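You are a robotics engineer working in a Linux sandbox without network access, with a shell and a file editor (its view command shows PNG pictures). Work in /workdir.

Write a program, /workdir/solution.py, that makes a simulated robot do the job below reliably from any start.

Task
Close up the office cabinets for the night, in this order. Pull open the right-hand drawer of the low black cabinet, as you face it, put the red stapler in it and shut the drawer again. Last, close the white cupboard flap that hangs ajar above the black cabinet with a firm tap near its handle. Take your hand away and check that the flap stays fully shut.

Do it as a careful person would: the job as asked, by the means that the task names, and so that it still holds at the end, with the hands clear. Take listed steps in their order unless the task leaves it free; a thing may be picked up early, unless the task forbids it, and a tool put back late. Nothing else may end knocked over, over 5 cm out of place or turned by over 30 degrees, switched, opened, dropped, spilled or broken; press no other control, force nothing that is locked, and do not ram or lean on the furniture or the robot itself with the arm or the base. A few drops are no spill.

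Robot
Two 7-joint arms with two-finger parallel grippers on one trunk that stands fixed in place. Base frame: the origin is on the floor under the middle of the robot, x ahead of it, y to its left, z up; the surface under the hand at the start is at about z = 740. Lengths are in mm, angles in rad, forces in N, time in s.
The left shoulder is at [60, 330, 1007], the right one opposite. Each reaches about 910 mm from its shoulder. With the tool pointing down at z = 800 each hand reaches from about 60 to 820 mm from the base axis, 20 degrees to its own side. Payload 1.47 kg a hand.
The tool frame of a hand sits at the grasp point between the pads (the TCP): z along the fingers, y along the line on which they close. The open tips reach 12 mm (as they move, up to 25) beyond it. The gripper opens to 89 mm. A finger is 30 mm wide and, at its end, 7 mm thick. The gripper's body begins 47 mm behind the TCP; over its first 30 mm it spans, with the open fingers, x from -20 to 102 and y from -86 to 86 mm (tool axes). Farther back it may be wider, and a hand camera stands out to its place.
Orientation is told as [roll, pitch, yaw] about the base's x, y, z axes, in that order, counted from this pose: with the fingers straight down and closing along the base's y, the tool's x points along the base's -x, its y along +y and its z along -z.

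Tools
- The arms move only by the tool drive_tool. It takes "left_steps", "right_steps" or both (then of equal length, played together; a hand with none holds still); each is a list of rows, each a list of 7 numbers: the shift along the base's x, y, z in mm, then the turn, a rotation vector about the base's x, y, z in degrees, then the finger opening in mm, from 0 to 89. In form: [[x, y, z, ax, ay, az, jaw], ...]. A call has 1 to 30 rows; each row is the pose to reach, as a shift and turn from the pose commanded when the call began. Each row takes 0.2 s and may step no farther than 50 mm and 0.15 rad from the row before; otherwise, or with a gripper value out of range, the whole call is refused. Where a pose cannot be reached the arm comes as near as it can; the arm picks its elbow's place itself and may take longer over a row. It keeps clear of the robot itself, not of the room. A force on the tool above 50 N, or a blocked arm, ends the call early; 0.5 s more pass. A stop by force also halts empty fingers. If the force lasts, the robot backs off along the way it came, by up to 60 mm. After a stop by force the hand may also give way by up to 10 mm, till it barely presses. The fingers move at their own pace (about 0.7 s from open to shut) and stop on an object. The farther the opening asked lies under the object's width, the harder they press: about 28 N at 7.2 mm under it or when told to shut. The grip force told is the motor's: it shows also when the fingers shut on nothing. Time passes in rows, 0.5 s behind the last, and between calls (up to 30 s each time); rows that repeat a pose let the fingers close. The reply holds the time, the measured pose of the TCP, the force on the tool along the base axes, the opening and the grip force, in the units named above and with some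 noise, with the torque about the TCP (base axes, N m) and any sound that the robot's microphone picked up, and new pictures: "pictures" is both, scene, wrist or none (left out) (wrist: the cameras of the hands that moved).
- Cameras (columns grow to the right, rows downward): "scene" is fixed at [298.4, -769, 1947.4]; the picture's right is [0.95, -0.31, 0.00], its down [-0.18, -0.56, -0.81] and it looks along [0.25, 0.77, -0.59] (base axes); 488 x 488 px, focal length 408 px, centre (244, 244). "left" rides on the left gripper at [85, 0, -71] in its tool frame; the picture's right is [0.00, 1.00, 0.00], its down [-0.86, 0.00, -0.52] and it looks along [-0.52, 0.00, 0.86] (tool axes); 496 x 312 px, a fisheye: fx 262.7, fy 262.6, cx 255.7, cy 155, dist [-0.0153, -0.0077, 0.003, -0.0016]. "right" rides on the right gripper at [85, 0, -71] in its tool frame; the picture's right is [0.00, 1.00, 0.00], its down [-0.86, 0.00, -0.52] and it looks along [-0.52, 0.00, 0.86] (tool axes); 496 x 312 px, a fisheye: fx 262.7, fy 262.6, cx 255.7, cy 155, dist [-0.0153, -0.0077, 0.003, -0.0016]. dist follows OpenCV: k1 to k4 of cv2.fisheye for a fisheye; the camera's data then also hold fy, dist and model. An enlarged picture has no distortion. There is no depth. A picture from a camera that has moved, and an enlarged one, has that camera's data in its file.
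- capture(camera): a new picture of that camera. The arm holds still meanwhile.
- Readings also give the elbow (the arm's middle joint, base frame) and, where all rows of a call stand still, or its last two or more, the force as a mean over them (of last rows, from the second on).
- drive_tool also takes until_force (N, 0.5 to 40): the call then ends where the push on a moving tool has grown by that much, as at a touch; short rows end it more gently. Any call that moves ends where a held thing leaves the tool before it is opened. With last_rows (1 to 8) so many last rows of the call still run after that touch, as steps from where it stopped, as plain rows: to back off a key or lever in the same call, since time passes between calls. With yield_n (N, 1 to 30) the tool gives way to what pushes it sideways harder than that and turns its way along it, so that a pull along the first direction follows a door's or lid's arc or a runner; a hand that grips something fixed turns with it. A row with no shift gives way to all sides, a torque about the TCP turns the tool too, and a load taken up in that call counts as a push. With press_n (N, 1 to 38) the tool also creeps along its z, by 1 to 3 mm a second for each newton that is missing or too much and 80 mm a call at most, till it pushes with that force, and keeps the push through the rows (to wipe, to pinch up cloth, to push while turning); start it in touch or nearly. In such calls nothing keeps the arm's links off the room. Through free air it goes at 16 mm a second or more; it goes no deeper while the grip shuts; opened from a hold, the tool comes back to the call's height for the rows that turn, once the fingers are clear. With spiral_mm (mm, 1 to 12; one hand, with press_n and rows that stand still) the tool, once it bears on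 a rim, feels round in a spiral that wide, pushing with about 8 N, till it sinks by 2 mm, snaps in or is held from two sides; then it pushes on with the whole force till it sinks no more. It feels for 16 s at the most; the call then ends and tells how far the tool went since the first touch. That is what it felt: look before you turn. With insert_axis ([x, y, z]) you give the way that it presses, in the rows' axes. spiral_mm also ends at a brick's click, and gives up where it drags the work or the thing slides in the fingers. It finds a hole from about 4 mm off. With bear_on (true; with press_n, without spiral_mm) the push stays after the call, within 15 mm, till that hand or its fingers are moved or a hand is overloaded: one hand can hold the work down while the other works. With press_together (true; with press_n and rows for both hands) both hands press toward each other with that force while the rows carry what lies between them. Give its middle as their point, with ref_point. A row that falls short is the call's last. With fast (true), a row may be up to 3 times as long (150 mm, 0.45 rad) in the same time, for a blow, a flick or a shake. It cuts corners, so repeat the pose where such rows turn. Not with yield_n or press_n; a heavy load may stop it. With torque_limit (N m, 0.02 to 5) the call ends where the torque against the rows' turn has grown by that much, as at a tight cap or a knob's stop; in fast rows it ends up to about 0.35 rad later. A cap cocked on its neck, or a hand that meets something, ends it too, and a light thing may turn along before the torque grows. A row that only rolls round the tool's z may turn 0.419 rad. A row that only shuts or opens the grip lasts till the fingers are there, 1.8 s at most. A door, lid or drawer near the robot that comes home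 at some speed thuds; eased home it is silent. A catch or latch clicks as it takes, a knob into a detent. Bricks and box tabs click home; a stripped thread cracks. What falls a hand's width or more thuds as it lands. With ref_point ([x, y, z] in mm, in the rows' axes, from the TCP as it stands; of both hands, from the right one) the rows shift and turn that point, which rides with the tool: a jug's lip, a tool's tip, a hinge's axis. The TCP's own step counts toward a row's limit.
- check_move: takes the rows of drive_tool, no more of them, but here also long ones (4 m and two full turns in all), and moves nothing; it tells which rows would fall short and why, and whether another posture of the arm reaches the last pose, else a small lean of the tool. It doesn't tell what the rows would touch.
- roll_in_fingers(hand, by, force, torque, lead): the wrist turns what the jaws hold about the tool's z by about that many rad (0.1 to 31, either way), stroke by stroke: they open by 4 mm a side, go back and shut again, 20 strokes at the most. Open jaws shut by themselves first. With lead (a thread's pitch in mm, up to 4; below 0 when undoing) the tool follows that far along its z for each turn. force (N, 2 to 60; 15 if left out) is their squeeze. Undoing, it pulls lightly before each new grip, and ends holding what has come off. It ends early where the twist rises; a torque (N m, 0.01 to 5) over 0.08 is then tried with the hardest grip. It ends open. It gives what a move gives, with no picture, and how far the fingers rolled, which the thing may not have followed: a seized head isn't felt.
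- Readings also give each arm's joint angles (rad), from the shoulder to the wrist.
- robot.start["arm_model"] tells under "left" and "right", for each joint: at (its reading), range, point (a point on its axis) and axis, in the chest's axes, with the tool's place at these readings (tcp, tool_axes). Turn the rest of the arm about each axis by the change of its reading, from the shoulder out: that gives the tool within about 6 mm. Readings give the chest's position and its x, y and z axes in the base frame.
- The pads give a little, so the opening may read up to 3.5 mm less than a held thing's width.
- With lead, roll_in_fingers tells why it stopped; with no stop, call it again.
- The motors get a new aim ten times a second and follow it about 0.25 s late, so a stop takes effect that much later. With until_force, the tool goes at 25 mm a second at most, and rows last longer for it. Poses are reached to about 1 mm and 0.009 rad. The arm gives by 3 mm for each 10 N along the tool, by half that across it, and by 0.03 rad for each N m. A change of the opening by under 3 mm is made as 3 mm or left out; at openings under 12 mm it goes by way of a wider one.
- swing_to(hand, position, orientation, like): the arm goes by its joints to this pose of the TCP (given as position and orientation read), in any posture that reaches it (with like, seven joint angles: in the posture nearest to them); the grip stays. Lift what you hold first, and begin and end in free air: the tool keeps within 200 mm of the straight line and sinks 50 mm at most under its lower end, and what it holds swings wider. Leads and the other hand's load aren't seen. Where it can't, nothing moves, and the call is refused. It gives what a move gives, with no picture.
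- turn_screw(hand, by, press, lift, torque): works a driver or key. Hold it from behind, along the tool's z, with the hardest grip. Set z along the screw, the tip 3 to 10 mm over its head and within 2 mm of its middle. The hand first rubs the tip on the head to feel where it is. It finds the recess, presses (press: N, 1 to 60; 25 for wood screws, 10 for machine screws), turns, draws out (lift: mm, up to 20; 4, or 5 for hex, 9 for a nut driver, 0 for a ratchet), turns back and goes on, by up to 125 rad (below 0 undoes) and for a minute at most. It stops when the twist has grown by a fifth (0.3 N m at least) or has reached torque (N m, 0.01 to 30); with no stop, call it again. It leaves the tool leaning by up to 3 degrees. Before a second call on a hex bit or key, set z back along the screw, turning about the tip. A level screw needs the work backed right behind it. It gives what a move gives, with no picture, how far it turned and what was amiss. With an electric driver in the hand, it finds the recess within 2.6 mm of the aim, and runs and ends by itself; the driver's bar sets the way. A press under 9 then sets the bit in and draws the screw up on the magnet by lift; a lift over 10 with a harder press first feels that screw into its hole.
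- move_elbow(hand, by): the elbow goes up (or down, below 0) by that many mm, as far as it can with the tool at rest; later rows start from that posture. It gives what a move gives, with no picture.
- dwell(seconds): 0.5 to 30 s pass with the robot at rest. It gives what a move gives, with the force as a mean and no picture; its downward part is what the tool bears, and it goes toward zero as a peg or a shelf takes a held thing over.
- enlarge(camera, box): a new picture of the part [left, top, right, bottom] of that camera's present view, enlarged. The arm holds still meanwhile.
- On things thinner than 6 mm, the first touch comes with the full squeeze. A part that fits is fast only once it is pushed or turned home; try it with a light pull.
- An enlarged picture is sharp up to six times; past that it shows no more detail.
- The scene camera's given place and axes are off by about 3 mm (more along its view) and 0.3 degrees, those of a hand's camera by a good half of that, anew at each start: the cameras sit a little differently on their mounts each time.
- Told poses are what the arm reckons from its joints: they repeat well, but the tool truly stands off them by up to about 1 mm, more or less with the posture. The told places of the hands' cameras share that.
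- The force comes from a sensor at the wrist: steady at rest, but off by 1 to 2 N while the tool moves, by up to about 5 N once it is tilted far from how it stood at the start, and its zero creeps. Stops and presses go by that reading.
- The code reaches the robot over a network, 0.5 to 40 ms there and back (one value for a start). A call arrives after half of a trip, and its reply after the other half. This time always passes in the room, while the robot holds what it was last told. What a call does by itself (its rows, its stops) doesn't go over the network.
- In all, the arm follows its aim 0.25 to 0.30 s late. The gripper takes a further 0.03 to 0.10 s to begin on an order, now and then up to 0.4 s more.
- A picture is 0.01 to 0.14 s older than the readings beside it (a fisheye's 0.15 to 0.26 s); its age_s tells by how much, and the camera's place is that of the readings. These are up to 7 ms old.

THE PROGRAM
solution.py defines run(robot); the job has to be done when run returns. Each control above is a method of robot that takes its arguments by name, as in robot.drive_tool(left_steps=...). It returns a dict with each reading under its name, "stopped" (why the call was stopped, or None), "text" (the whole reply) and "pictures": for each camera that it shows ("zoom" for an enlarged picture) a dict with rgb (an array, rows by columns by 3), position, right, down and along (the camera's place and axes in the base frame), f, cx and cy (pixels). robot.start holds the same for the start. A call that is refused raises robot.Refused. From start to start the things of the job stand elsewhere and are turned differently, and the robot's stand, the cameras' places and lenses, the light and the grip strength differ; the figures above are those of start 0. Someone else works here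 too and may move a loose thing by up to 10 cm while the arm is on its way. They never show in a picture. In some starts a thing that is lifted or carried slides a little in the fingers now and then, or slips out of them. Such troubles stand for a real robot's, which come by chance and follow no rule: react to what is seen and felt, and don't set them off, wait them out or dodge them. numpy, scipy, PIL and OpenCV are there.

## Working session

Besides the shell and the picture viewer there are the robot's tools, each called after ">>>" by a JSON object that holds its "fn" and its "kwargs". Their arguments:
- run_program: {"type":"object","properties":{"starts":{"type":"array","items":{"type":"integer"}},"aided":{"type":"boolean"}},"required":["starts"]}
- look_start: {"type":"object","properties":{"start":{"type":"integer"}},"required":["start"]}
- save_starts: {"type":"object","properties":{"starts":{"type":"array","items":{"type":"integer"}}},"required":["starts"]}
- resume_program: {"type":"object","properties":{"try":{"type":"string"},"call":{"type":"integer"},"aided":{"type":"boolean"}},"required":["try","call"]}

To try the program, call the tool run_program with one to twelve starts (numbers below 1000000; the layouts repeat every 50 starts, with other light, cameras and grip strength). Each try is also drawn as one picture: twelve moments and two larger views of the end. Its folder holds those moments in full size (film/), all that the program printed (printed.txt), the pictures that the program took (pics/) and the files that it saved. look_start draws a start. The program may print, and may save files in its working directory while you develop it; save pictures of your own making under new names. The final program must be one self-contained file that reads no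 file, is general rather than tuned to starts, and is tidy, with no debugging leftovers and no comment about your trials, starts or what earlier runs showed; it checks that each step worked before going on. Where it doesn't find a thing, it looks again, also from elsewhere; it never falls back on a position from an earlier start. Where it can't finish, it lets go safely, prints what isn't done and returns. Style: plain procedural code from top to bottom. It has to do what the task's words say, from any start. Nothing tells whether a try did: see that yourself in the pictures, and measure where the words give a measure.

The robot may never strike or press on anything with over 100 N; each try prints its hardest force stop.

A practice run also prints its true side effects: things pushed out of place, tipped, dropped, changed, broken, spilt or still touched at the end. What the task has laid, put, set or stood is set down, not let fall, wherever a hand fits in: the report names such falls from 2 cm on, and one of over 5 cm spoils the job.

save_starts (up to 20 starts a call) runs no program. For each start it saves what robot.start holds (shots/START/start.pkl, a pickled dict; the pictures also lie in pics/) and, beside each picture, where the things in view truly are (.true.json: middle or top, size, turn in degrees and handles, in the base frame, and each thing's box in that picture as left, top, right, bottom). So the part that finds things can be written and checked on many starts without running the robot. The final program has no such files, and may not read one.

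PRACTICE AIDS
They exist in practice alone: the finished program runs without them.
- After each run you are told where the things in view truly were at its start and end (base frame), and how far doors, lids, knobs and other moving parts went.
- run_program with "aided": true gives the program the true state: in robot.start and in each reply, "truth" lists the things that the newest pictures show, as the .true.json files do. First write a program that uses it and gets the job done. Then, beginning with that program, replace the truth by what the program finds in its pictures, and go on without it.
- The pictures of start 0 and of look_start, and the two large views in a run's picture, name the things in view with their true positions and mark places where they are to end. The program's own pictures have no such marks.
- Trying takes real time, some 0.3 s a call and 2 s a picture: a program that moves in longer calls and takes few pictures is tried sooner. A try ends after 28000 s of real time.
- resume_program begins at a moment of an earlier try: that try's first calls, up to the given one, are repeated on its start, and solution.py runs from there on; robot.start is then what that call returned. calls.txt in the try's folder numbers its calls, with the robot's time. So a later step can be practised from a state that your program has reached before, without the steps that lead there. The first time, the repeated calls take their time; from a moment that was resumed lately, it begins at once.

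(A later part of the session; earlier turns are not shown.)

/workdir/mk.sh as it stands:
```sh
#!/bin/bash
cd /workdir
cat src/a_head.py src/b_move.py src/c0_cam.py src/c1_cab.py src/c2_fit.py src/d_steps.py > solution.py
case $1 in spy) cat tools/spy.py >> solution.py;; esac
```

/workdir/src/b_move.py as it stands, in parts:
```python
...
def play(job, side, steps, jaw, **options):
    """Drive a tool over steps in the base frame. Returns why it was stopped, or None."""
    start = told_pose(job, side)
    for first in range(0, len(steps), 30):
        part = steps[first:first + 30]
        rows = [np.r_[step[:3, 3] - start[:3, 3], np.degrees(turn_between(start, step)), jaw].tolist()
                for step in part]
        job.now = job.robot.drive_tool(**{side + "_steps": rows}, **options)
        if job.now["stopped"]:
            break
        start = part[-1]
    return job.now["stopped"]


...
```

>>> {"fn": "run_program", "kwargs": {"starts": [724,725,726,727,728,729,730,731,732,733,734,735]}}

```text
start 724: the program ran to its end; ended at 138 s after 95 calls; force stops 0; side effects: none; picture: runs/086_start724/film.png
truly, at the start (base frame, mm): right base drawer middle [438.0, 734.0, 841.0], slid to 0.0 (shut 0.0, open 374.0); stapler middle [479.0, 595.0, 971.0], turned -150.0 degrees; right cupboard flap middle [234.0, 688.0, 1580.0], turned to 20.0 degrees (shut 0.0, open 85.0); stapler arm middle [478.0, 594.0, 996.0], turned to -0.0 degrees (shut 0.0, open 9.0); hole punch lever middle [274.0, 680.0, 1013.0], turned to -0.0 degrees (shut 0.0, open 16.0)
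truly, at the end (base frame, mm): right base drawer middle [438.0, 434.0, 841.0], slid to 299.3 (shut 0.0, open 374.0); stapler middle [479.0, 442.0, 828.0], turned -179.0 degrees; inside of the right base drawer top [438.0, 499.0, 812.0], turned 0.0 degrees; right cupboard flap middle [234.0, 688.0, 1580.0], turned to 20.0 degrees (shut 0.0, open 85.0); hole punch lever middle [274.0, 680.0, 1013.0], turned to -0.0 degrees (shut 0.0, open 16.0); hole punch middle [270.0, 690.0, 974.0], turned 20.0 degrees; stapler arm middle [477.0, 442.0, 853.0], turned to -0.0 degrees (shut 0.0, open 9.0); sealed deionised water bottle middle [630.0, 680.0, 1110.0], turned -30.0 degrees; price list middle [70.0, 650.0, 959.0], turned 84.0 degrees; sealed deionised water bottle middle [712.0, 668.0, 1110.0], turned -20.0 degrees
truly, parts that move: right base drawer slides from 0 (shut) to 374 (open) mm: 0 at the start, 0 to 299.3 on the way, 299.3 at the end; right cupboard flap turns from 0 (shut) to 85 (open) degrees: 20 at the start, 20 to 20 on the way, 20 at the end; stapler arm turns from 0 (shut) to 9 (open) degrees: -0 at the start, -0 to 1.7 on the way, -0 at the end; hole punch lever turns from 0 (shut) to 16 (open) degrees: -0 at the start, -0 to -0 on the way, -0 at the end; middle base drawer slides from 0 (shut) to 374 (open) mm: 0 at the start, 0 to 0 on the way, 0 at the end; right base door turns from 0 (shut) to 100 (open) degrees: 0 at the start, 0 to 0 on the way, 0 at the end
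The stapler slipped out of the fingers.
Stopped: the drawer's handle is out of reach. Not done: shut the drawer, tap the flap shut.

start 725: the program ran to its end; ended at 155 s after 88 calls; force stops 0; side effects: none; picture: runs/086_start725/film.png
truly, at the start (base frame, mm): right base drawer middle [899.0, 138.0, 841.0], slid to 0.0 (shut 0.0, open 374.0); stapler middle [902.0, 48.0, 971.0], turned -171.0 degrees; right cupboard flap middle [722.0, 250.0, 1580.0], turned to 20.0 degrees (shut 0.0, open 85.0); price list middle [580.0, 339.0, 959.0], turned 39.0 degrees; service log middle [318.0, 601.0, 961.0], turned 45.0 degrees; colour meter middle [477.0, -432.0, 855.0], turned -105.0 degrees
truly, at the end (base frame, mm): right base drawer middle [899.0, 138.0, 841.0], slid to 0.0 (shut 0.0, open 374.0); right cupboard flap middle [773.0, 300.0, 1571.0], turned to 0.0 degrees (shut 0.0, open 85.0)
truly, parts that move: right base drawer slides from 0 (shut) to 374 (open) mm: 0 at the start, 0 to 295.9 on the way, 0 at the end; right cupboard flap turns from 0 (shut) to 85 (open) degrees: 20 at the start, 0 to 20 on the way, 0 at the end; hole punch lever turns from 0 (shut) to 16 (open) degrees: -0 at the start, -0 to -0 on the way, -0 at the end; stapler arm turns from 0 (shut) to 9 (open) degrees: -0 at the start, -0 to -0 on the way, -0 at the end; middle base drawer slides from 0 (shut) to 374 (open) mm: 0 at the start, 0 to 0 on the way, 0 at the end; right base door turns from 0 (shut) to 100 (open) degrees: 0 at the start, 0 to 0 on the way, 0 at the end
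Done: the stapler is in the shut drawer, and the flap stays shut.

start 726: the program ran to its end; ended at 141 s after 76 calls; force stops 0; side effects: none; picture: runs/086_start726/film.png
truly, at the start (base frame, mm): right base drawer middle [438.0, 734.0, 841.0], slid to 0.0 (shut 0.0, open 374.0); stapler middle [488.0, 634.0, 971.0], turned -86.0 degrees; right cupboard flap middle [234.0, 688.0, 1580.0], turned to 20.0 degrees (shut 0.0, open 85.0); stapler arm middle [488.0, 633.0, 996.0], turned to -0.0 degrees (shut 0.0, open 9.0); hole punch lever middle [274.0, 680.0, 1013.0], turned to -0.0 degrees (shut 0.0, open 16.0)
truly, at the end (base frame, mm): right base drawer middle [438.0, 734.0, 841.0], slid to -0.0 (shut 0.0, open 374.0); right cupboard flap middle [234.0, 759.0, 1571.0], turned to 0.0 degrees (shut 0.0, open 85.0)
truly, parts that move: right base drawer slides from 0 (shut) to 374 (open) mm: 0 at the start, 0 to 298.4 on the way, -0 at the end; right cupboard flap turns from 0 (shut) to 85 (open) degrees: 20 at the start, 0 to 20 on the way, 0 at the end; stapler arm turns from 0 (shut) to 9 (open) degrees: -0 at the start, -0 to -0 on the way, -0 at the end; hole punch lever turns from 0 (shut) to 16 (open) degrees: -0 at the start, -0 to -0 on the way, -0 at the end; middle base drawer slides from 0 (shut) to 374 (open) mm: 0 at the start, 0 to 0 on the way, 0 at the end; right base door turns from 0 (shut) to 100 (open) degrees: 0 at the start, 0 to 0 on the way, 0 at the end
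Done: the stapler is in the shut drawer, and the flap stays shut.

start 727: the program ran to its end; ended at 176 s after 111 calls; force stops 0; side effects: none; picture: runs/086_start727/film.png
truly, at the start (base frame, mm): right base drawer middle [864.0, 174.0, 841.0], slid to 0.0 (shut 0.0, open 374.0); stapler middle [835.0, 69.0, 971.0], turned -56.0 degrees; right cupboard flap middle [687.0, 285.0, 1580.0], turned to 20.0 degrees (shut 0.0, open 85.0); price list middle [544.0, 375.0, 959.0], turned 39.0 degrees; colour meter middle [442.0, -397.0, 855.0], turned -105.0 degrees; service log middle [283.0, 636.0, 961.0], turned 45.0 degrees; hole punch lever middle [710.0, 252.0, 1013.0], turned to -0.0 degrees (shut 0.0, open 16.0)
truly, at the end (base frame, mm): right base drawer middle [864.0, 174.0, 841.0], slid to -0.0 (shut 0.0, open 374.0); right cupboard flap middle [737.0, 336.0, 1571.0], turned to 0.0 degrees (shut 0.0, open 85.0); mains cable spool middle [417.0, -785.0, 925.0], turned -135.0 degrees
truly, parts that move: right base drawer slides from 0 (shut) to 374 (open) mm: 0 at the start, 0 to 296.2 on the way, -0 at the end; right cupboard flap turns from 0 (shut) to 85 (open) degrees: 20 at the start, 0 to 20 on the way, 0 at the end; hole punch lever turns from 0 (shut) to 16 (open) degrees: -0 at the start, -0 to -0 on the way, -0 at the end; stapler arm turns from 0 (shut) to 9 (open) degrees: -0 at the start, -0 to 0.1 on the way, -0 at the end; middle base drawer slides from 0 (shut) to 374 (open) mm: 0 at the start, 0 to 0 on the way, 0 at the end; right base door turns from 0 (shut) to 100 (open) degrees: 0 at the start, 0 to 0 on the way, 0 at the end
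The stapler slipped out of the fingers.
Done: the stapler is in the shut drawer, and the flap stays shut.

start 728: the program ran to its end; ended at 166 s after 96 calls; force stops 0; side effects: none; picture: runs/086_start728/film.png
truly, at the start (base frame, mm): right base drawer middle [828.0, 138.0, 841.0], slid to 0.0 (shut 0.0, open 374.0); stapler middle [844.0, 77.0, 971.0], turned 45.0 degrees; right cupboard flap middle [652.0, 250.0, 1580.0], turned to 20.0 degrees (shut 0.0, open 85.0); price list middle [509.0, 339.0, 959.0], turned 39.0 degrees; service log middle [247.0, 601.0, 961.0], turned 45.0 degrees; colour meter middle [407.0, -432.0, 855.0], turned -105.0 degrees; grants binder middle [594.0, 608.0, 1112.0], turned -45.0 degrees; leases binder middle [547.0, 655.0, 1112.0], turned -45.0 degrees; hole punch lever middle [674.0, 217.0, 1013.0], turned to -0.0 degrees (shut 0.0, open 16.0); travel binder middle [501.0, 701.0, 1112.0], turned -45.0 degrees; middle base drawer middle [516.0, 451.0, 841.0], slid to 0.0 (shut 0.0, open 374.0)
truly, at the end (base frame, mm): right base drawer middle [828.0, 138.0, 841.0], slid to -0.0 (shut 0.0, open 374.0); right cupboard flap middle [702.0, 300.0, 1571.0], turned to 0.0 degrees (shut 0.0, open 85.0); colour meter middle [407.0, -432.0, 855.0], turned -105.0 degrees; mains cable spool middle [382.0, -820.0, 925.0], turned -135.0 degrees
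truly, parts that move: right base drawer slides from 0 (shut) to 374 (open) mm: 0 at the start, 0 to 297.3 on the way, -0 at the end; right cupboard flap turns from 0 (shut) to 85 (open) degrees: 20 at the start, 0 to 20 on the way, 0 at the end; hole punch lever turns from 0 (shut) to 16 (open) degrees: -0 at the start, -0 to -0 on the way, -0 at the end; middle base drawer slides from 0 (shut) to 374 (open) mm: 0 at the start, 0 to 0 on the way, 0 at the end; stapler arm turns from 0 (shut) to 9 (open) degrees: -0 at the start, -0 to 0.3 on the way, -0 at the end; right base door turns from 0 (shut) to 100 (open) degrees: 0 at the start, 0 to 0 on the way, 0 at the end
Done: the stapler is in the shut drawer, and the flap stays shut.

start 729: the program ran to its end; ended at 120 s after 63 calls; force stops 0; side effects: none; picture: runs/086_start729/film.png
truly, at the start (base frame, mm): right base drawer middle [438.0, 684.0, 841.0], slid to 0.0 (shut 0.0, open 374.0); stapler middle [482.0, 625.0, 971.0], turned 12.0 degrees; right cupboard flap middle [234.0, 638.0, 1580.0], turned to 20.0 degrees (shut 0.0, open 85.0); hole punch lever middle [274.0, 630.0, 1013.0], turned to -0.0 degrees (shut 0.0, open 16.0); stapler arm middle [483.0, 625.0, 996.0], turned to -0.0 degrees (shut 0.0, open 9.0); hole punch middle [270.0, 640.0, 974.0], turned 20.0 degrees; sealed deionised water bottle middle [630.0, 630.0, 1110.0], turned -30.0 degrees
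truly, at the end (base frame, mm): right base drawer middle [438.0, 684.0, 841.0], slid to 0.0 (shut 0.0, open 374.0); right cupboard flap middle [234.0, 709.0, 1571.0], turned to 0.0 degrees (shut 0.0, open 85.0)
truly, parts that move: right base drawer slides from 0 (shut) to 374 (open) mm: 0 at the start, 0 to 298.3 on the way, 0 at the end; right cupboard flap turns from 0 (shut) to 85 (open) degrees: 20 at the start, 0 to 20 on the way, 0 at the end; hole punch lever turns from 0 (shut) to 16 (open) degrees: -0 at the start, -0 to -0 on the way, -0 at the end; stapler arm turns from 0 (shut) to 9 (open) degrees: -0 at the start, -0 to -0 on the way, -0 at the end; middle base drawer slides from 0 (shut) to 374 (open) mm: 0 at the start, 0 to 0 on the way, 0 at the end; right base door turns from 0 (shut) to 100 (open) degrees: 0 at the start, 0 to 0 on the way, 0 at the end
Done: the stapler is in the shut drawer, and the flap stays shut.

start 730: the program ran to its end; ended at 123 s after 63 calls; force stops 0; side effects: none; picture: runs/086_start730/film.png
truly, at the start (base frame, mm): right base drawer middle [899.0, 138.0, 841.0], slid to 0.0 (shut 0.0, open 374.0); stapler middle [884.0, 57.0, 971.0], turned -165.0 degrees; right cupboard flap middle [722.0, 250.0, 1580.0], turned to 20.0 degrees (shut 0.0, open 85.0); price list middle [580.0, 339.0, 959.0], turned 39.0 degrees; service log middle [318.0, 601.0, 961.0], turned 45.0 degrees; colour meter middle [477.0, -432.0, 855.0], turned -105.0 degrees
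truly, at the end (base frame, mm): right base drawer middle [899.0, 138.0, 841.0], slid to -0.0 (shut 0.0, open 374.0); right cupboard flap middle [773.0, 300.0, 1571.0], turned to -0.0 degrees (shut 0.0, open 85.0)
truly, parts that move: right base drawer slides from 0 (shut) to 374 (open) mm: 0 at the start, 0 to 296.4 on the way, -0 at the end; right cupboard flap turns from 0 (shut) to 85 (open) degrees: 20 at the start, -0 to 20 on the way, -0 at the end; hole punch lever turns from 0 (shut) to 16 (open) degrees: -0 at the start, -0 to -0 on the way, -0 at the end; stapler arm turns from 0 (shut) to 9 (open) degrees: -0 at the start, -0 to -0 on the way, -0 at the end; middle base drawer slides from 0 (shut) to 374 (open) mm: 0 at the start, 0 to 0 on the way, 0 at the end; right base door turns from 0 (shut) to 100 (open) degrees: 0 at the start, 0 to 0 on the way, 0 at the end
Done: the stapler is in the shut drawer, and the flap stays shut.

start 731: the program ran to its end; ended at 123 s after 64 calls; force stops 1, the hardest at 50 N; side effects: none; picture: runs/086_start731/film.png
truly, at the start (base frame, mm): right base drawer middle [438.0, 684.0, 841.0], slid to 0.0 (shut 0.0, open 374.0); stapler middle [457.0, 623.0, 971.0], turned 82.0 degrees; right cupboard flap middle [234.0, 638.0, 1580.0], turned to 20.0 degrees (shut 0.0, open 85.0); hole punch lever middle [274.0, 630.0, 1013.0], turned to -0.0 degrees (shut 0.0, open 16.0); stapler arm middle [457.0, 624.0, 996.0], turned to -0.0 degrees (shut 0.0, open 9.0); hole punch middle [270.0, 640.0, 974.0], turned 20.0 degrees; sealed deionised water bottle middle [630.0, 630.0, 1110.0], turned -30.0 degrees
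truly, at the end (base frame, mm): right base drawer middle [438.0, 684.0, 841.0], slid to -0.0 (shut 0.0, open 374.0); right cupboard flap middle [234.0, 709.0, 1571.0], turned to 0.0 degrees (shut 0.0, open 85.0)
truly, parts that move: right base drawer slides from 0 (shut) to 374 (open) mm: 0 at the start, 0 to 297.8 on the way, -0 at the end; right cupboard flap turns from 0 (shut) to 85 (open) degrees: 20 at the start, 0 to 20 on the way, 0 at the end; hole punch lever turns from 0 (shut) to 16 (open) degrees: -0 at the start, -0 to -0 on the way, -0 at the end; stapler arm turns from 0 (shut) to 9 (open) degrees: -0 at the start, -0 to -0 on the way, -0 at the end; middle base drawer slides from 0 (shut) to 374 (open) mm: 0 at the start, 0 to 0 on the way, 0 at the end; right base door turns from 0 (shut) to 100 (open) degrees: 0 at the start, 0 to 0 on the way, 0 at the end
Done: the stapler is in the shut drawer, and the flap stays shut.

start 732: the program ran to its end; ended at 157 s after 93 calls; force stops 0; side effects: none; picture: runs/086_start732/film.png
truly, at the start (base frame, mm): right base drawer middle [899.0, 138.0, 841.0], slid to 0.0 (shut 0.0, open 374.0); stapler middle [894.0, 60.0, 971.0], turned 134.0 degrees; right cupboard flap middle [722.0, 250.0, 1580.0], turned to 20.0 degrees (shut 0.0, open 85.0); price list middle [580.0, 339.0, 959.0], turned 39.0 degrees; service log middle [318.0, 601.0, 961.0], turned 45.0 degrees; colour meter middle [477.0, -432.0, 855.0], turned -105.0 degrees
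truly, at the end (base frame, mm): right base drawer middle [899.0, 138.0, 841.0], slid to 0.0 (shut 0.0, open 374.0); right cupboard flap middle [773.0, 300.0, 1571.0], turned to 0.0 degrees (shut 0.0, open 85.0)
truly, parts that move: right base drawer slides from 0 (shut) to 374 (open) mm: 0 at the start, 0 to 296.1 on the way, 0 at the end; right cupboard flap turns from 0 (shut) to 85 (open) degrees: 20 at the start, 0 to 20 on the way, 0 at the end; hole punch lever turns from 0 (shut) to 16 (open) degrees: -0 at the start, -0 to -0 on the way, -0 at the end; stapler arm turns from 0 (shut) to 9 (open) degrees: -0 at the start, -0 to 1.6 on the way, -0 at the end; middle base drawer slides from 0 (shut) to 374 (open) mm: 0 at the start, 0 to 0 on the way, 0 at the end; right base door turns from 0 (shut) to 100 (open) degrees: 0 at the start, 0 to 0 on the way, 0 at the end
Done: the stapler is in the shut drawer, and the flap stays shut.

start 733: the program ran to its end; ended at 143 s after 87 calls; force stops 1, the hardest at 50 N; side effects: none; picture: runs/086_start733/film.png
truly, at the start (base frame, mm): right base drawer middle [438.0, 734.0, 841.0], slid to 0.0 (shut 0.0, open 374.0); stapler middle [474.0, 644.0, 971.0], turned 75.0 degrees; right cupboard flap middle [234.0, 688.0, 1580.0], turned to 20.0 degrees (shut 0.0, open 85.0); hole punch lever middle [274.0, 680.0, 1013.0], turned to -0.0 degrees (shut 0.0, open 16.0); stapler arm middle [474.0, 645.0, 996.0], turned to -0.0 degrees (shut 0.0, open 9.0)
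truly, at the end (base frame, mm): right base drawer middle [438.0, 734.0, 841.0], slid to -0.0 (shut 0.0, open 374.0); right cupboard flap middle [234.0, 759.0, 1571.0], turned to 0.0 degrees (shut 0.0, open 85.0)
truly, parts that move: right base drawer slides from 0 (shut) to 374 (open) mm: 0 at the start, 0 to 298.3 on the way, -0 at the end; right cupboard flap turns from 0 (shut) to 85 (open) degrees: 20 at the start, -0 to 20 on the way, 0 at the end; hole punch lever turns from 0 (shut) to 16 (open) degrees: -0 at the start, -0 to -0 on the way, -0 at the end; stapler arm turns from 0 (shut) to 9 (open) degrees: -0 at the start, -0 to 0.7 on the way, -0 at the end; middle base drawer slides from 0 (shut) to 374 (open) mm: 0 at the start, 0 to 0 on the way, 0 at the end; right base door turns from 0 (shut) to 100 (open) degrees: 0 at the start, 0 to 0 on the way, 0 at the end
The stapler slipped out of the fingers.
Done: the stapler is in the shut drawer, and the flap stays shut.

start 734: the program ran to its end; ended at 202 s after 96 calls; force stops 0; side effects: none; picture: runs/086_start734/film.png
truly, at the start (base frame, mm): right base drawer middle [864.0, 174.0, 841.0], slid to 0.0 (shut 0.0, open 374.0); stapler middle [926.0, 144.0, 971.0], turned -120.0 degrees; right cupboard flap middle [687.0, 285.0, 1580.0], turned to 20.0 degrees (shut 0.0, open 85.0); price list middle [544.0, 375.0, 959.0], turned 39.0 degrees; colour meter middle [442.0, -397.0, 855.0], turned -105.0 degrees; service log middle [283.0, 636.0, 961.0], turned 45.0 degrees; hole punch lever middle [710.0, 252.0, 1013.0], turned to -0.0 degrees (shut 0.0, open 16.0)
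truly, at the end (base frame, mm): right base drawer middle [654.0, -36.0, 841.0], slid to 297.1 (shut 0.0, open 374.0); stapler middle [933.0, 143.0, 971.0], turned -106.0 degrees; inside of the right base drawer top [699.0, 9.0, 812.0], turned -45.0 degrees; right cupboard flap middle [687.0, 285.0, 1580.0], turned to 20.0 degrees (shut 0.0, open 85.0); hole punch lever middle [710.0, 252.0, 1013.0], turned to -0.0 degrees (shut 0.0, open 16.0); price list middle [544.0, 375.0, 959.0], turned 39.0 degrees; hole punch middle [714.0, 262.0, 974.0], turned -25.0 degrees; sealed deionised water bottle middle [962.0, 0.0, 1110.0], turned -75.0 degrees; service log middle [283.0, 636.0, 961.0], turned 45.0 degrees; stapler arm middle [933.0, 141.0, 996.0], turned to -0.0 degrees (shut 0.0, open 9.0); sealed deionised water bottle middle [1011.0, -66.0, 1110.0], turned -65.0 degrees
truly, parts that move: right base drawer slides from 0 (shut) to 374 (open) mm: 0 at the start, 0 to 297.1 on the way, 297.1 at the end; right cupboard flap turns from 0 (shut) to 85 (open) degrees: 20 at the start, 20 to 20 on the way, 20 at the end; hole punch lever turns from 0 (shut) to 16 (open) degrees: -0 at the start, -0 to -0 on the way, -0 at the end; stapler arm turns from 0 (shut) to 9 (open) degrees: -0 at the start, -0 to -0 on the way, -0 at the end; middle base drawer slides from 0 (shut) to 374 (open) mm: 0 at the start, 0 to 0 on the way, 0 at the end; right base door turns from 0 (shut) to 100 (open) degrees: 0 at the start, 0 to 0 on the way, 0 at the end
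Stopped: no grip within reach brought the stapler into the drawer. Not done: put the stapler in the drawer, shut the drawer, tap the flap shut.

start 735: the program ran to its end; ended at 122 s after 64 calls; force stops 0; side effects: none; picture: runs/086_start735/film.png
truly, at the start (base frame, mm): right base drawer middle [828.0, 138.0, 841.0], slid to 0.0 (shut 0.0, open 374.0); stapler middle [739.0, 32.0, 971.0], turned -23.0 degrees; right cupboard flap middle [652.0, 250.0, 1580.0], turned to 20.0 degrees (shut 0.0, open 85.0); price list middle [509.0, 339.0, 959.0], turned 39.0 degrees; service log middle [247.0, 601.0, 961.0], turned 45.0 degrees; colour meter middle [407.0, -432.0, 855.0], turned -105.0 degrees; grants binder middle [594.0, 608.0, 1112.0], turned -45.0 degrees; leases binder middle [547.0, 655.0, 1112.0], turned -45.0 degrees; hole punch lever middle [674.0, 217.0, 1013.0], turned to -0.0 degrees (shut 0.0, open 16.0); travel binder middle [501.0, 701.0, 1112.0], turned -45.0 degrees; middle base drawer middle [516.0, 451.0, 841.0], slid to 0.0 (shut 0.0, open 374.0)
truly, at the end (base frame, mm): right base drawer middle [828.0, 138.0, 841.0], slid to 0.0 (shut 0.0, open 374.0); right cupboard flap middle [702.0, 300.0, 1571.0], turned to 0.1 degrees (shut 0.0, open 85.0); colour meter middle [407.0, -432.0, 855.0], turned -105.0 degrees; mains cable spool middle [382.0, -820.0, 925.0], turned -135.0 degrees
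truly, parts that move: right base drawer slides from 0 (shut) to 374 (open) mm: 0 at the start, 0 to 297.6 on the way, 0 at the end; right cupboard flap turns from 0 (shut) to 85 (open) degrees: 20 at the start, 0.1 to 20 on the way, 0.1 at the end; hole punch lever turns from 0 (shut) to 16 (open) degrees: -0 at the start, -0 to -0 on the way, -0 at the end; middle base drawer slides from 0 (shut) to 374 (open) mm: 0 at the start, 0 to 0 on the way, 0 at the end; stapler arm turns from 0 (shut) to 9 (open) degrees: -0 at the start, -0 to -0 on the way, -0 at the end; right base door turns from 0 (shut) to 100 (open) degrees: 0 at the start, 0 to 0 on the way, 0 at the end
Done: the stapler is in the shut drawer, and the flap stays shut.
```

View /workdir/runs/086_start724/film.png

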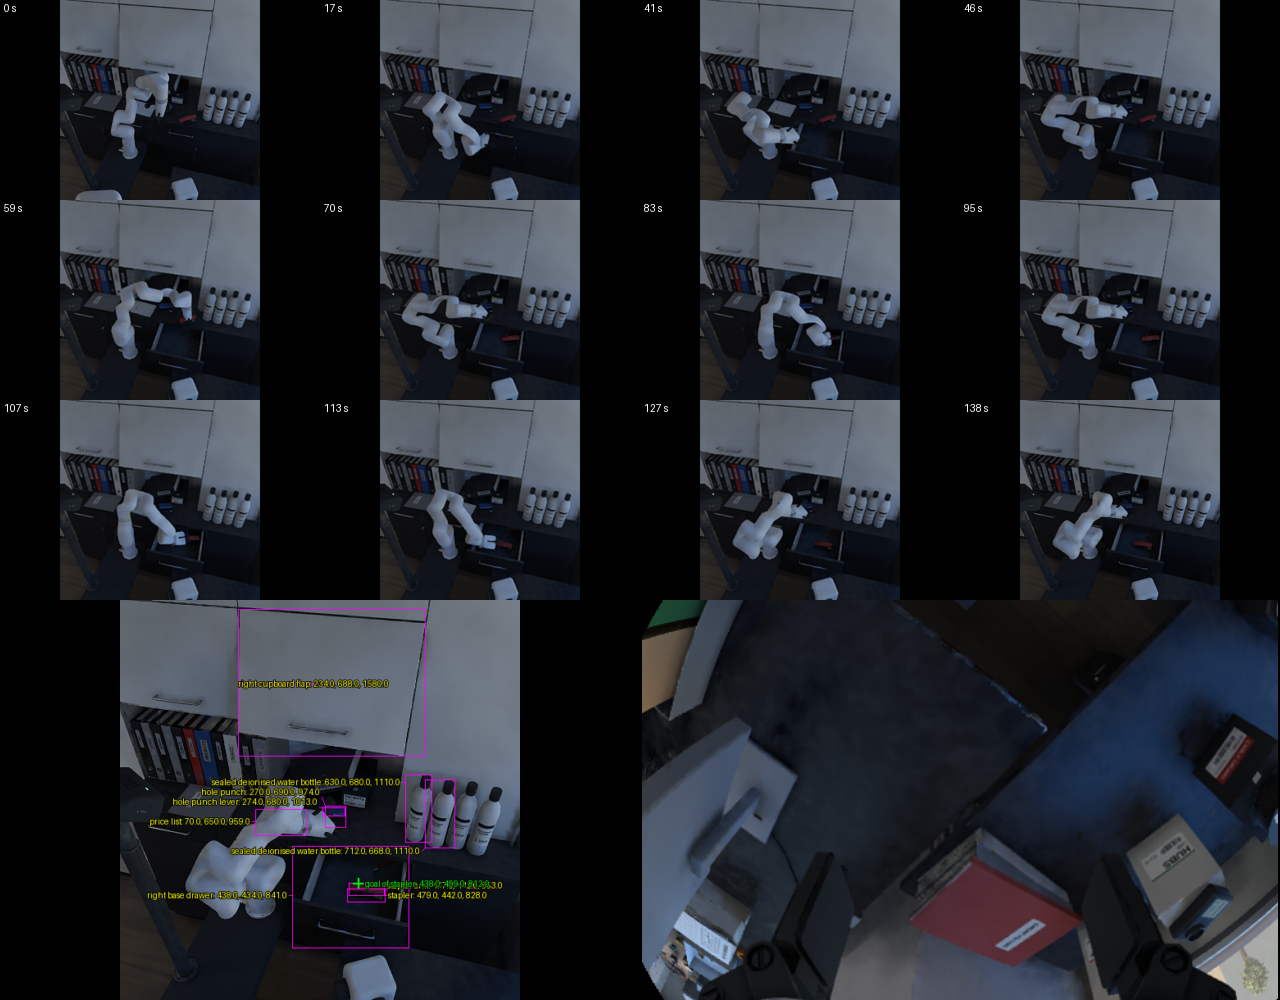

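View /workdir/runs/086_start734/film.png

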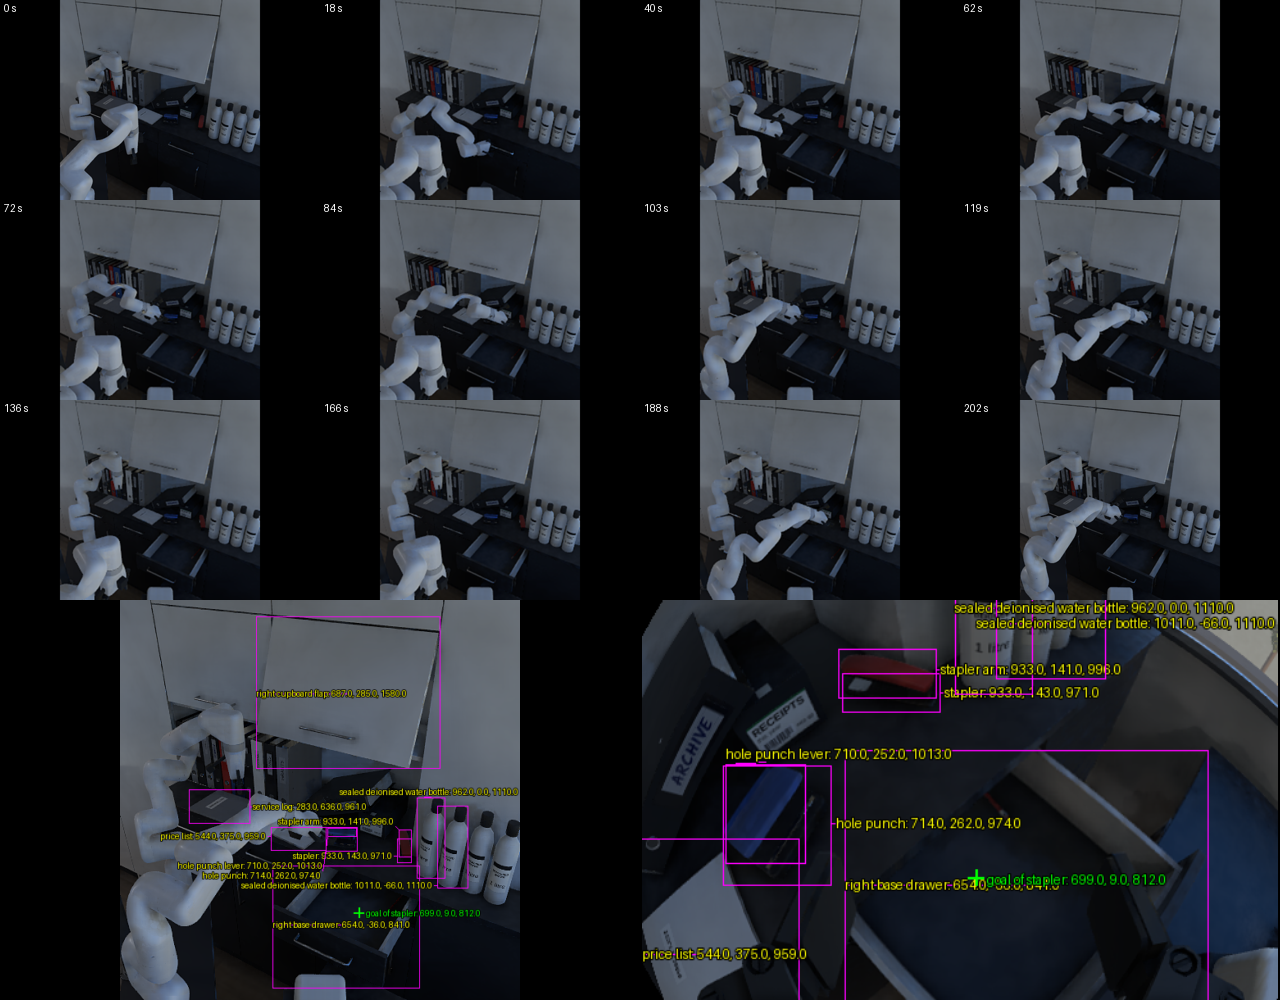

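```bash
cd /workdir; for k in 724 734; do echo == $k; awk '{printf "%s:%s:%s ", $1,$2,$4} END {print ""}' runs/086_start$k/calls.txt | sed 's/drive_tool/D/g; s/dwell/w/g; s/capture/C/g'; done; ./mk.sh spy
```

```text
== 724
1:2.2:D 2:11.7:D 3:12.4:D 4:13.4:w 5:13.4:C 6:14.3:D 7:17.1:D 8:19.7:D 9:21.3:D 10:33.8:D 11:35.8:D 12:37.7:D 13:40.5:D 14:41.5:w 15:41.5:C 16:43.3:D 17:44.4:swing_to 18:45.1:D 19:46.1:w 20:46.1:C 21:48.6:D 22:49.6:w 23:49.6:C 24:52.5:D 25:53.5:w 26:53.5:C 27:56.0:D 28:57.0:w 29:57.0:C 30:58.6:D 31:59.6:w 32:59.6:C 33:60.6:D 34:61.6:w 35:61.6:C 36:63.2:D 37:65.0:D 38:66.4:D 39:68.5:D 40:69.3:D 41:70.3:w 42:70.3:C 43:73.4:D 44:74.4:w 45:74.4:C 46:77.2:D 47:78.2:w 48:78.2:C 49:80.6:D 50:81.6:w 51:81.6:C 52:83.3:D 53:84.3:w 54:84.3:C 55:85.2:D 56:86.2:w 57:86.2:C 58:87.6:D 59:89.2:D 60:90.6:D 61:92.8:D 62:93.6:D 63:94.6:w 64:94.6:C 65:97.7:D 66:98.7:w 67:98.7:C 68:101.3:D 69:102.3:w 70:102.3:C 71:104.8:D 72:105.8:w 73:105.8:C 74:107.4:D 75:108.4:w 76:108.4:C 77:109.3:D 78:110.3:w 79:110.3:C 80:111.9:D 81:113.3:D 82:114.9:D 83:116.3:D 84:119.2:D 85:120.0:D 86:121.0:w 87:121.0:C 88:121.9:D 89:127.0:D 90:128.1:D 91:129.3:D 92:130.1:D 93:135.0:D 94:136.4:D 95:137.5:D 
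== 734
1:2.2:D 2:10.9:D 3:11.9:w 4:11.9:C 5:12.9:D 6:15.7:D 7:18.3:D 8:19.9:D 9:32.4:D 10:34.2:D 11:36.2:D 12:37.0:D 13:39.8:D 14:40.8:w 15:40.9:C 16:42.7:D 17:43.5:D 18:44.5:w 19:44.5:C 20:49.1:D 21:50.1:w 22:50.1:C 23:52.8:D 24:53.9:w 25:53.9:C 26:56.4:D 27:57.4:w 28:57.4:C 29:59.5:D 30:60.5:w 31:60.5:C 32:61.6:D 33:64.3:D 34:66.3:D 35:67.2:D 36:69.8:D 37:71.3:D 38:72.4:w 39:72.4:C 40:78.1:D 41:79.1:w 42:79.2:C 43:84.3:D 44:85.4:w 45:85.4:C 46:95.2:D 47:99.6:D 48:102.6:swing_to 49:103.5:swing_to 50:104.3:swing_to 51:105.2:D 52:106.2:w 53:106.2:C 54:112.6:D 55:113.6:w 56:113.7:C 57:118.9:D 58:119.9:w 59:120.0:C 60:126.2:D 61:127.4:D 62:128.8:D 63:129.8:swing_to 64:130.7:swing_to 65:131.7:swing_to 66:136.1:D 67:142.0:D 68:142.8:D 69:143.8:w 70:143.8:C 71:149.3:D 72:150.3:w 73:150.4:C 74:155.3:D 75:156.3:w 76:156.4:C 77:166.2:D 78:170.4:D 79:171.6:swing_to 80:172.5:swing_to 81:173.7:swing_to 82:174.5:D 83:175.5:w 84:175.6:C 85:181.7:D 86:182.8:w 87:182.8:C 88:187.8:D 89:188.8:w 90:188.9:C 91:195.2:D 92:196.8:D 93:198.0:D 94:199.2:swing_to 95:200.2:swing_to 96:201.5:swing_to 
```

>>> {"fn": "run_program", "kwargs": {"starts": [724,734], "aided": true}}

```text
start 724: the program ran to its end; ended at 120 s after 63 calls; force stops 0; side effects: none; picture: runs/087_start724/film.png
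truly, at the start (base frame, mm): right base drawer middle [438.0, 734.0, 841.0], slid to 0.0 (shut 0.0, open 374.0); stapler middle [479.0, 595.0, 971.0], turned -150.0 degrees; right cupboard flap middle [234.0, 688.0, 1580.0], turned to 20.0 degrees (shut 0.0, open 85.0); stapler arm middle [478.0, 594.0, 996.0], turned to -0.0 degrees (shut 0.0, open 9.0); hole punch lever middle [274.0, 680.0, 1013.0], turned to -0.0 degrees (shut 0.0, open 16.0)
truly, at the end (base frame, mm): right base drawer middle [438.0, 734.0, 841.0], slid to 0.0 (shut 0.0, open 374.0); right cupboard flap middle [234.0, 759.0, 1571.0], turned to -0.0 degrees (shut 0.0, open 85.0)
truly, parts that move: right base drawer slides from 0 (shut) to 374 (open) mm: 0 at the start, 0 to 298.1 on the way, 0 at the end; right cupboard flap turns from 0 (shut) to 85 (open) degrees: 20 at the start, -0 to 20 on the way, -0 at the end; stapler arm turns from 0 (shut) to 9 (open) degrees: -0 at the start, -0 to -0 on the way, -0 at the end; hole punch lever turns from 0 (shut) to 16 (open) degrees: -0 at the start, -0 to -0 on the way, -0 at the end; middle base drawer slides from 0 (shut) to 374 (open) mm: 0 at the start, 0 to 0 on the way, 0 at the end; right base door turns from 0 (shut) to 100 (open) degrees: 0 at the start, 0 to 0 on the way, 0 at the end
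Done: the stapler is in the shut drawer, and the flap stays shut.

start 734: the program ran to its end; ended at 227 s after 116 calls; force stops 0; side effects: none; picture: runs/087_start734/film.png
truly, at the start (base frame, mm): right base drawer middle [864.0, 174.0, 841.0], slid to 0.0 (shut 0.0, open 374.0); stapler middle [926.0, 144.0, 971.0], turned -120.0 degrees; right cupboard flap middle [687.0, 285.0, 1580.0], turned to 20.0 degrees (shut 0.0, open 85.0); price list middle [544.0, 375.0, 959.0], turned 39.0 degrees; colour meter middle [442.0, -397.0, 855.0], turned -105.0 degrees; service log middle [283.0, 636.0, 961.0], turned 45.0 degrees; hole punch lever middle [710.0, 252.0, 1013.0], turned to -0.0 degrees (shut 0.0, open 16.0)
truly, at the end (base frame, mm): right base drawer middle [654.0, -36.0, 841.0], slid to 296.9 (shut 0.0, open 374.0); stapler middle [926.0, 136.0, 971.0], turned -88.0 degrees; inside of the right base drawer top [699.0, 9.0, 812.0], turned -45.0 degrees; right cupboard flap middle [687.0, 285.0, 1580.0], turned to 20.0 degrees (shut 0.0, open 85.0); hole punch lever middle [710.0, 252.0, 1013.0], turned to -0.0 degrees (shut 0.0, open 16.0); price list middle [544.0, 375.0, 959.0], turned 39.0 degrees; hole punch middle [714.0, 262.0, 974.0], turned -25.0 degrees; sealed deionised water bottle middle [962.0, 0.0, 1110.0], turned -75.0 degrees; stapler arm middle [926.0, 134.0, 996.0], turned to -0.0 degrees (shut 0.0, open 9.0); service log middle [283.0, 636.0, 961.0], turned 45.0 degrees; sealed deionised water bottle middle [1011.0, -66.0, 1110.0], turned -65.0 degrees
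truly, parts that move: right base drawer slides from 0 (shut) to 374 (open) mm: 0 at the start, 0 to 296.9 on the way, 296.9 at the end; right cupboard flap turns from 0 (shut) to 85 (open) degrees: 20 at the start, 20 to 20 on the way, 20 at the end; hole punch lever turns from 0 (shut) to 16 (open) degrees: -0 at the start, -0 to -0 on the way, -0 at the end; stapler arm turns from 0 (shut) to 9 (open) degrees: -0 at the start, -0 to -0 on the way, -0 at the end; middle base drawer slides from 0 (shut) to 374 (open) mm: 0 at the start, 0 to 0 on the way, 0 at the end; right base door turns from 0 (shut) to 100 (open) degrees: 0 at the start, 0 to 0 on the way, 0 at the end
Stopped: no grip within reach brought the stapler into the drawer. Not done: put the stapler in the drawer, shut the drawer, tap the flap shut.
```

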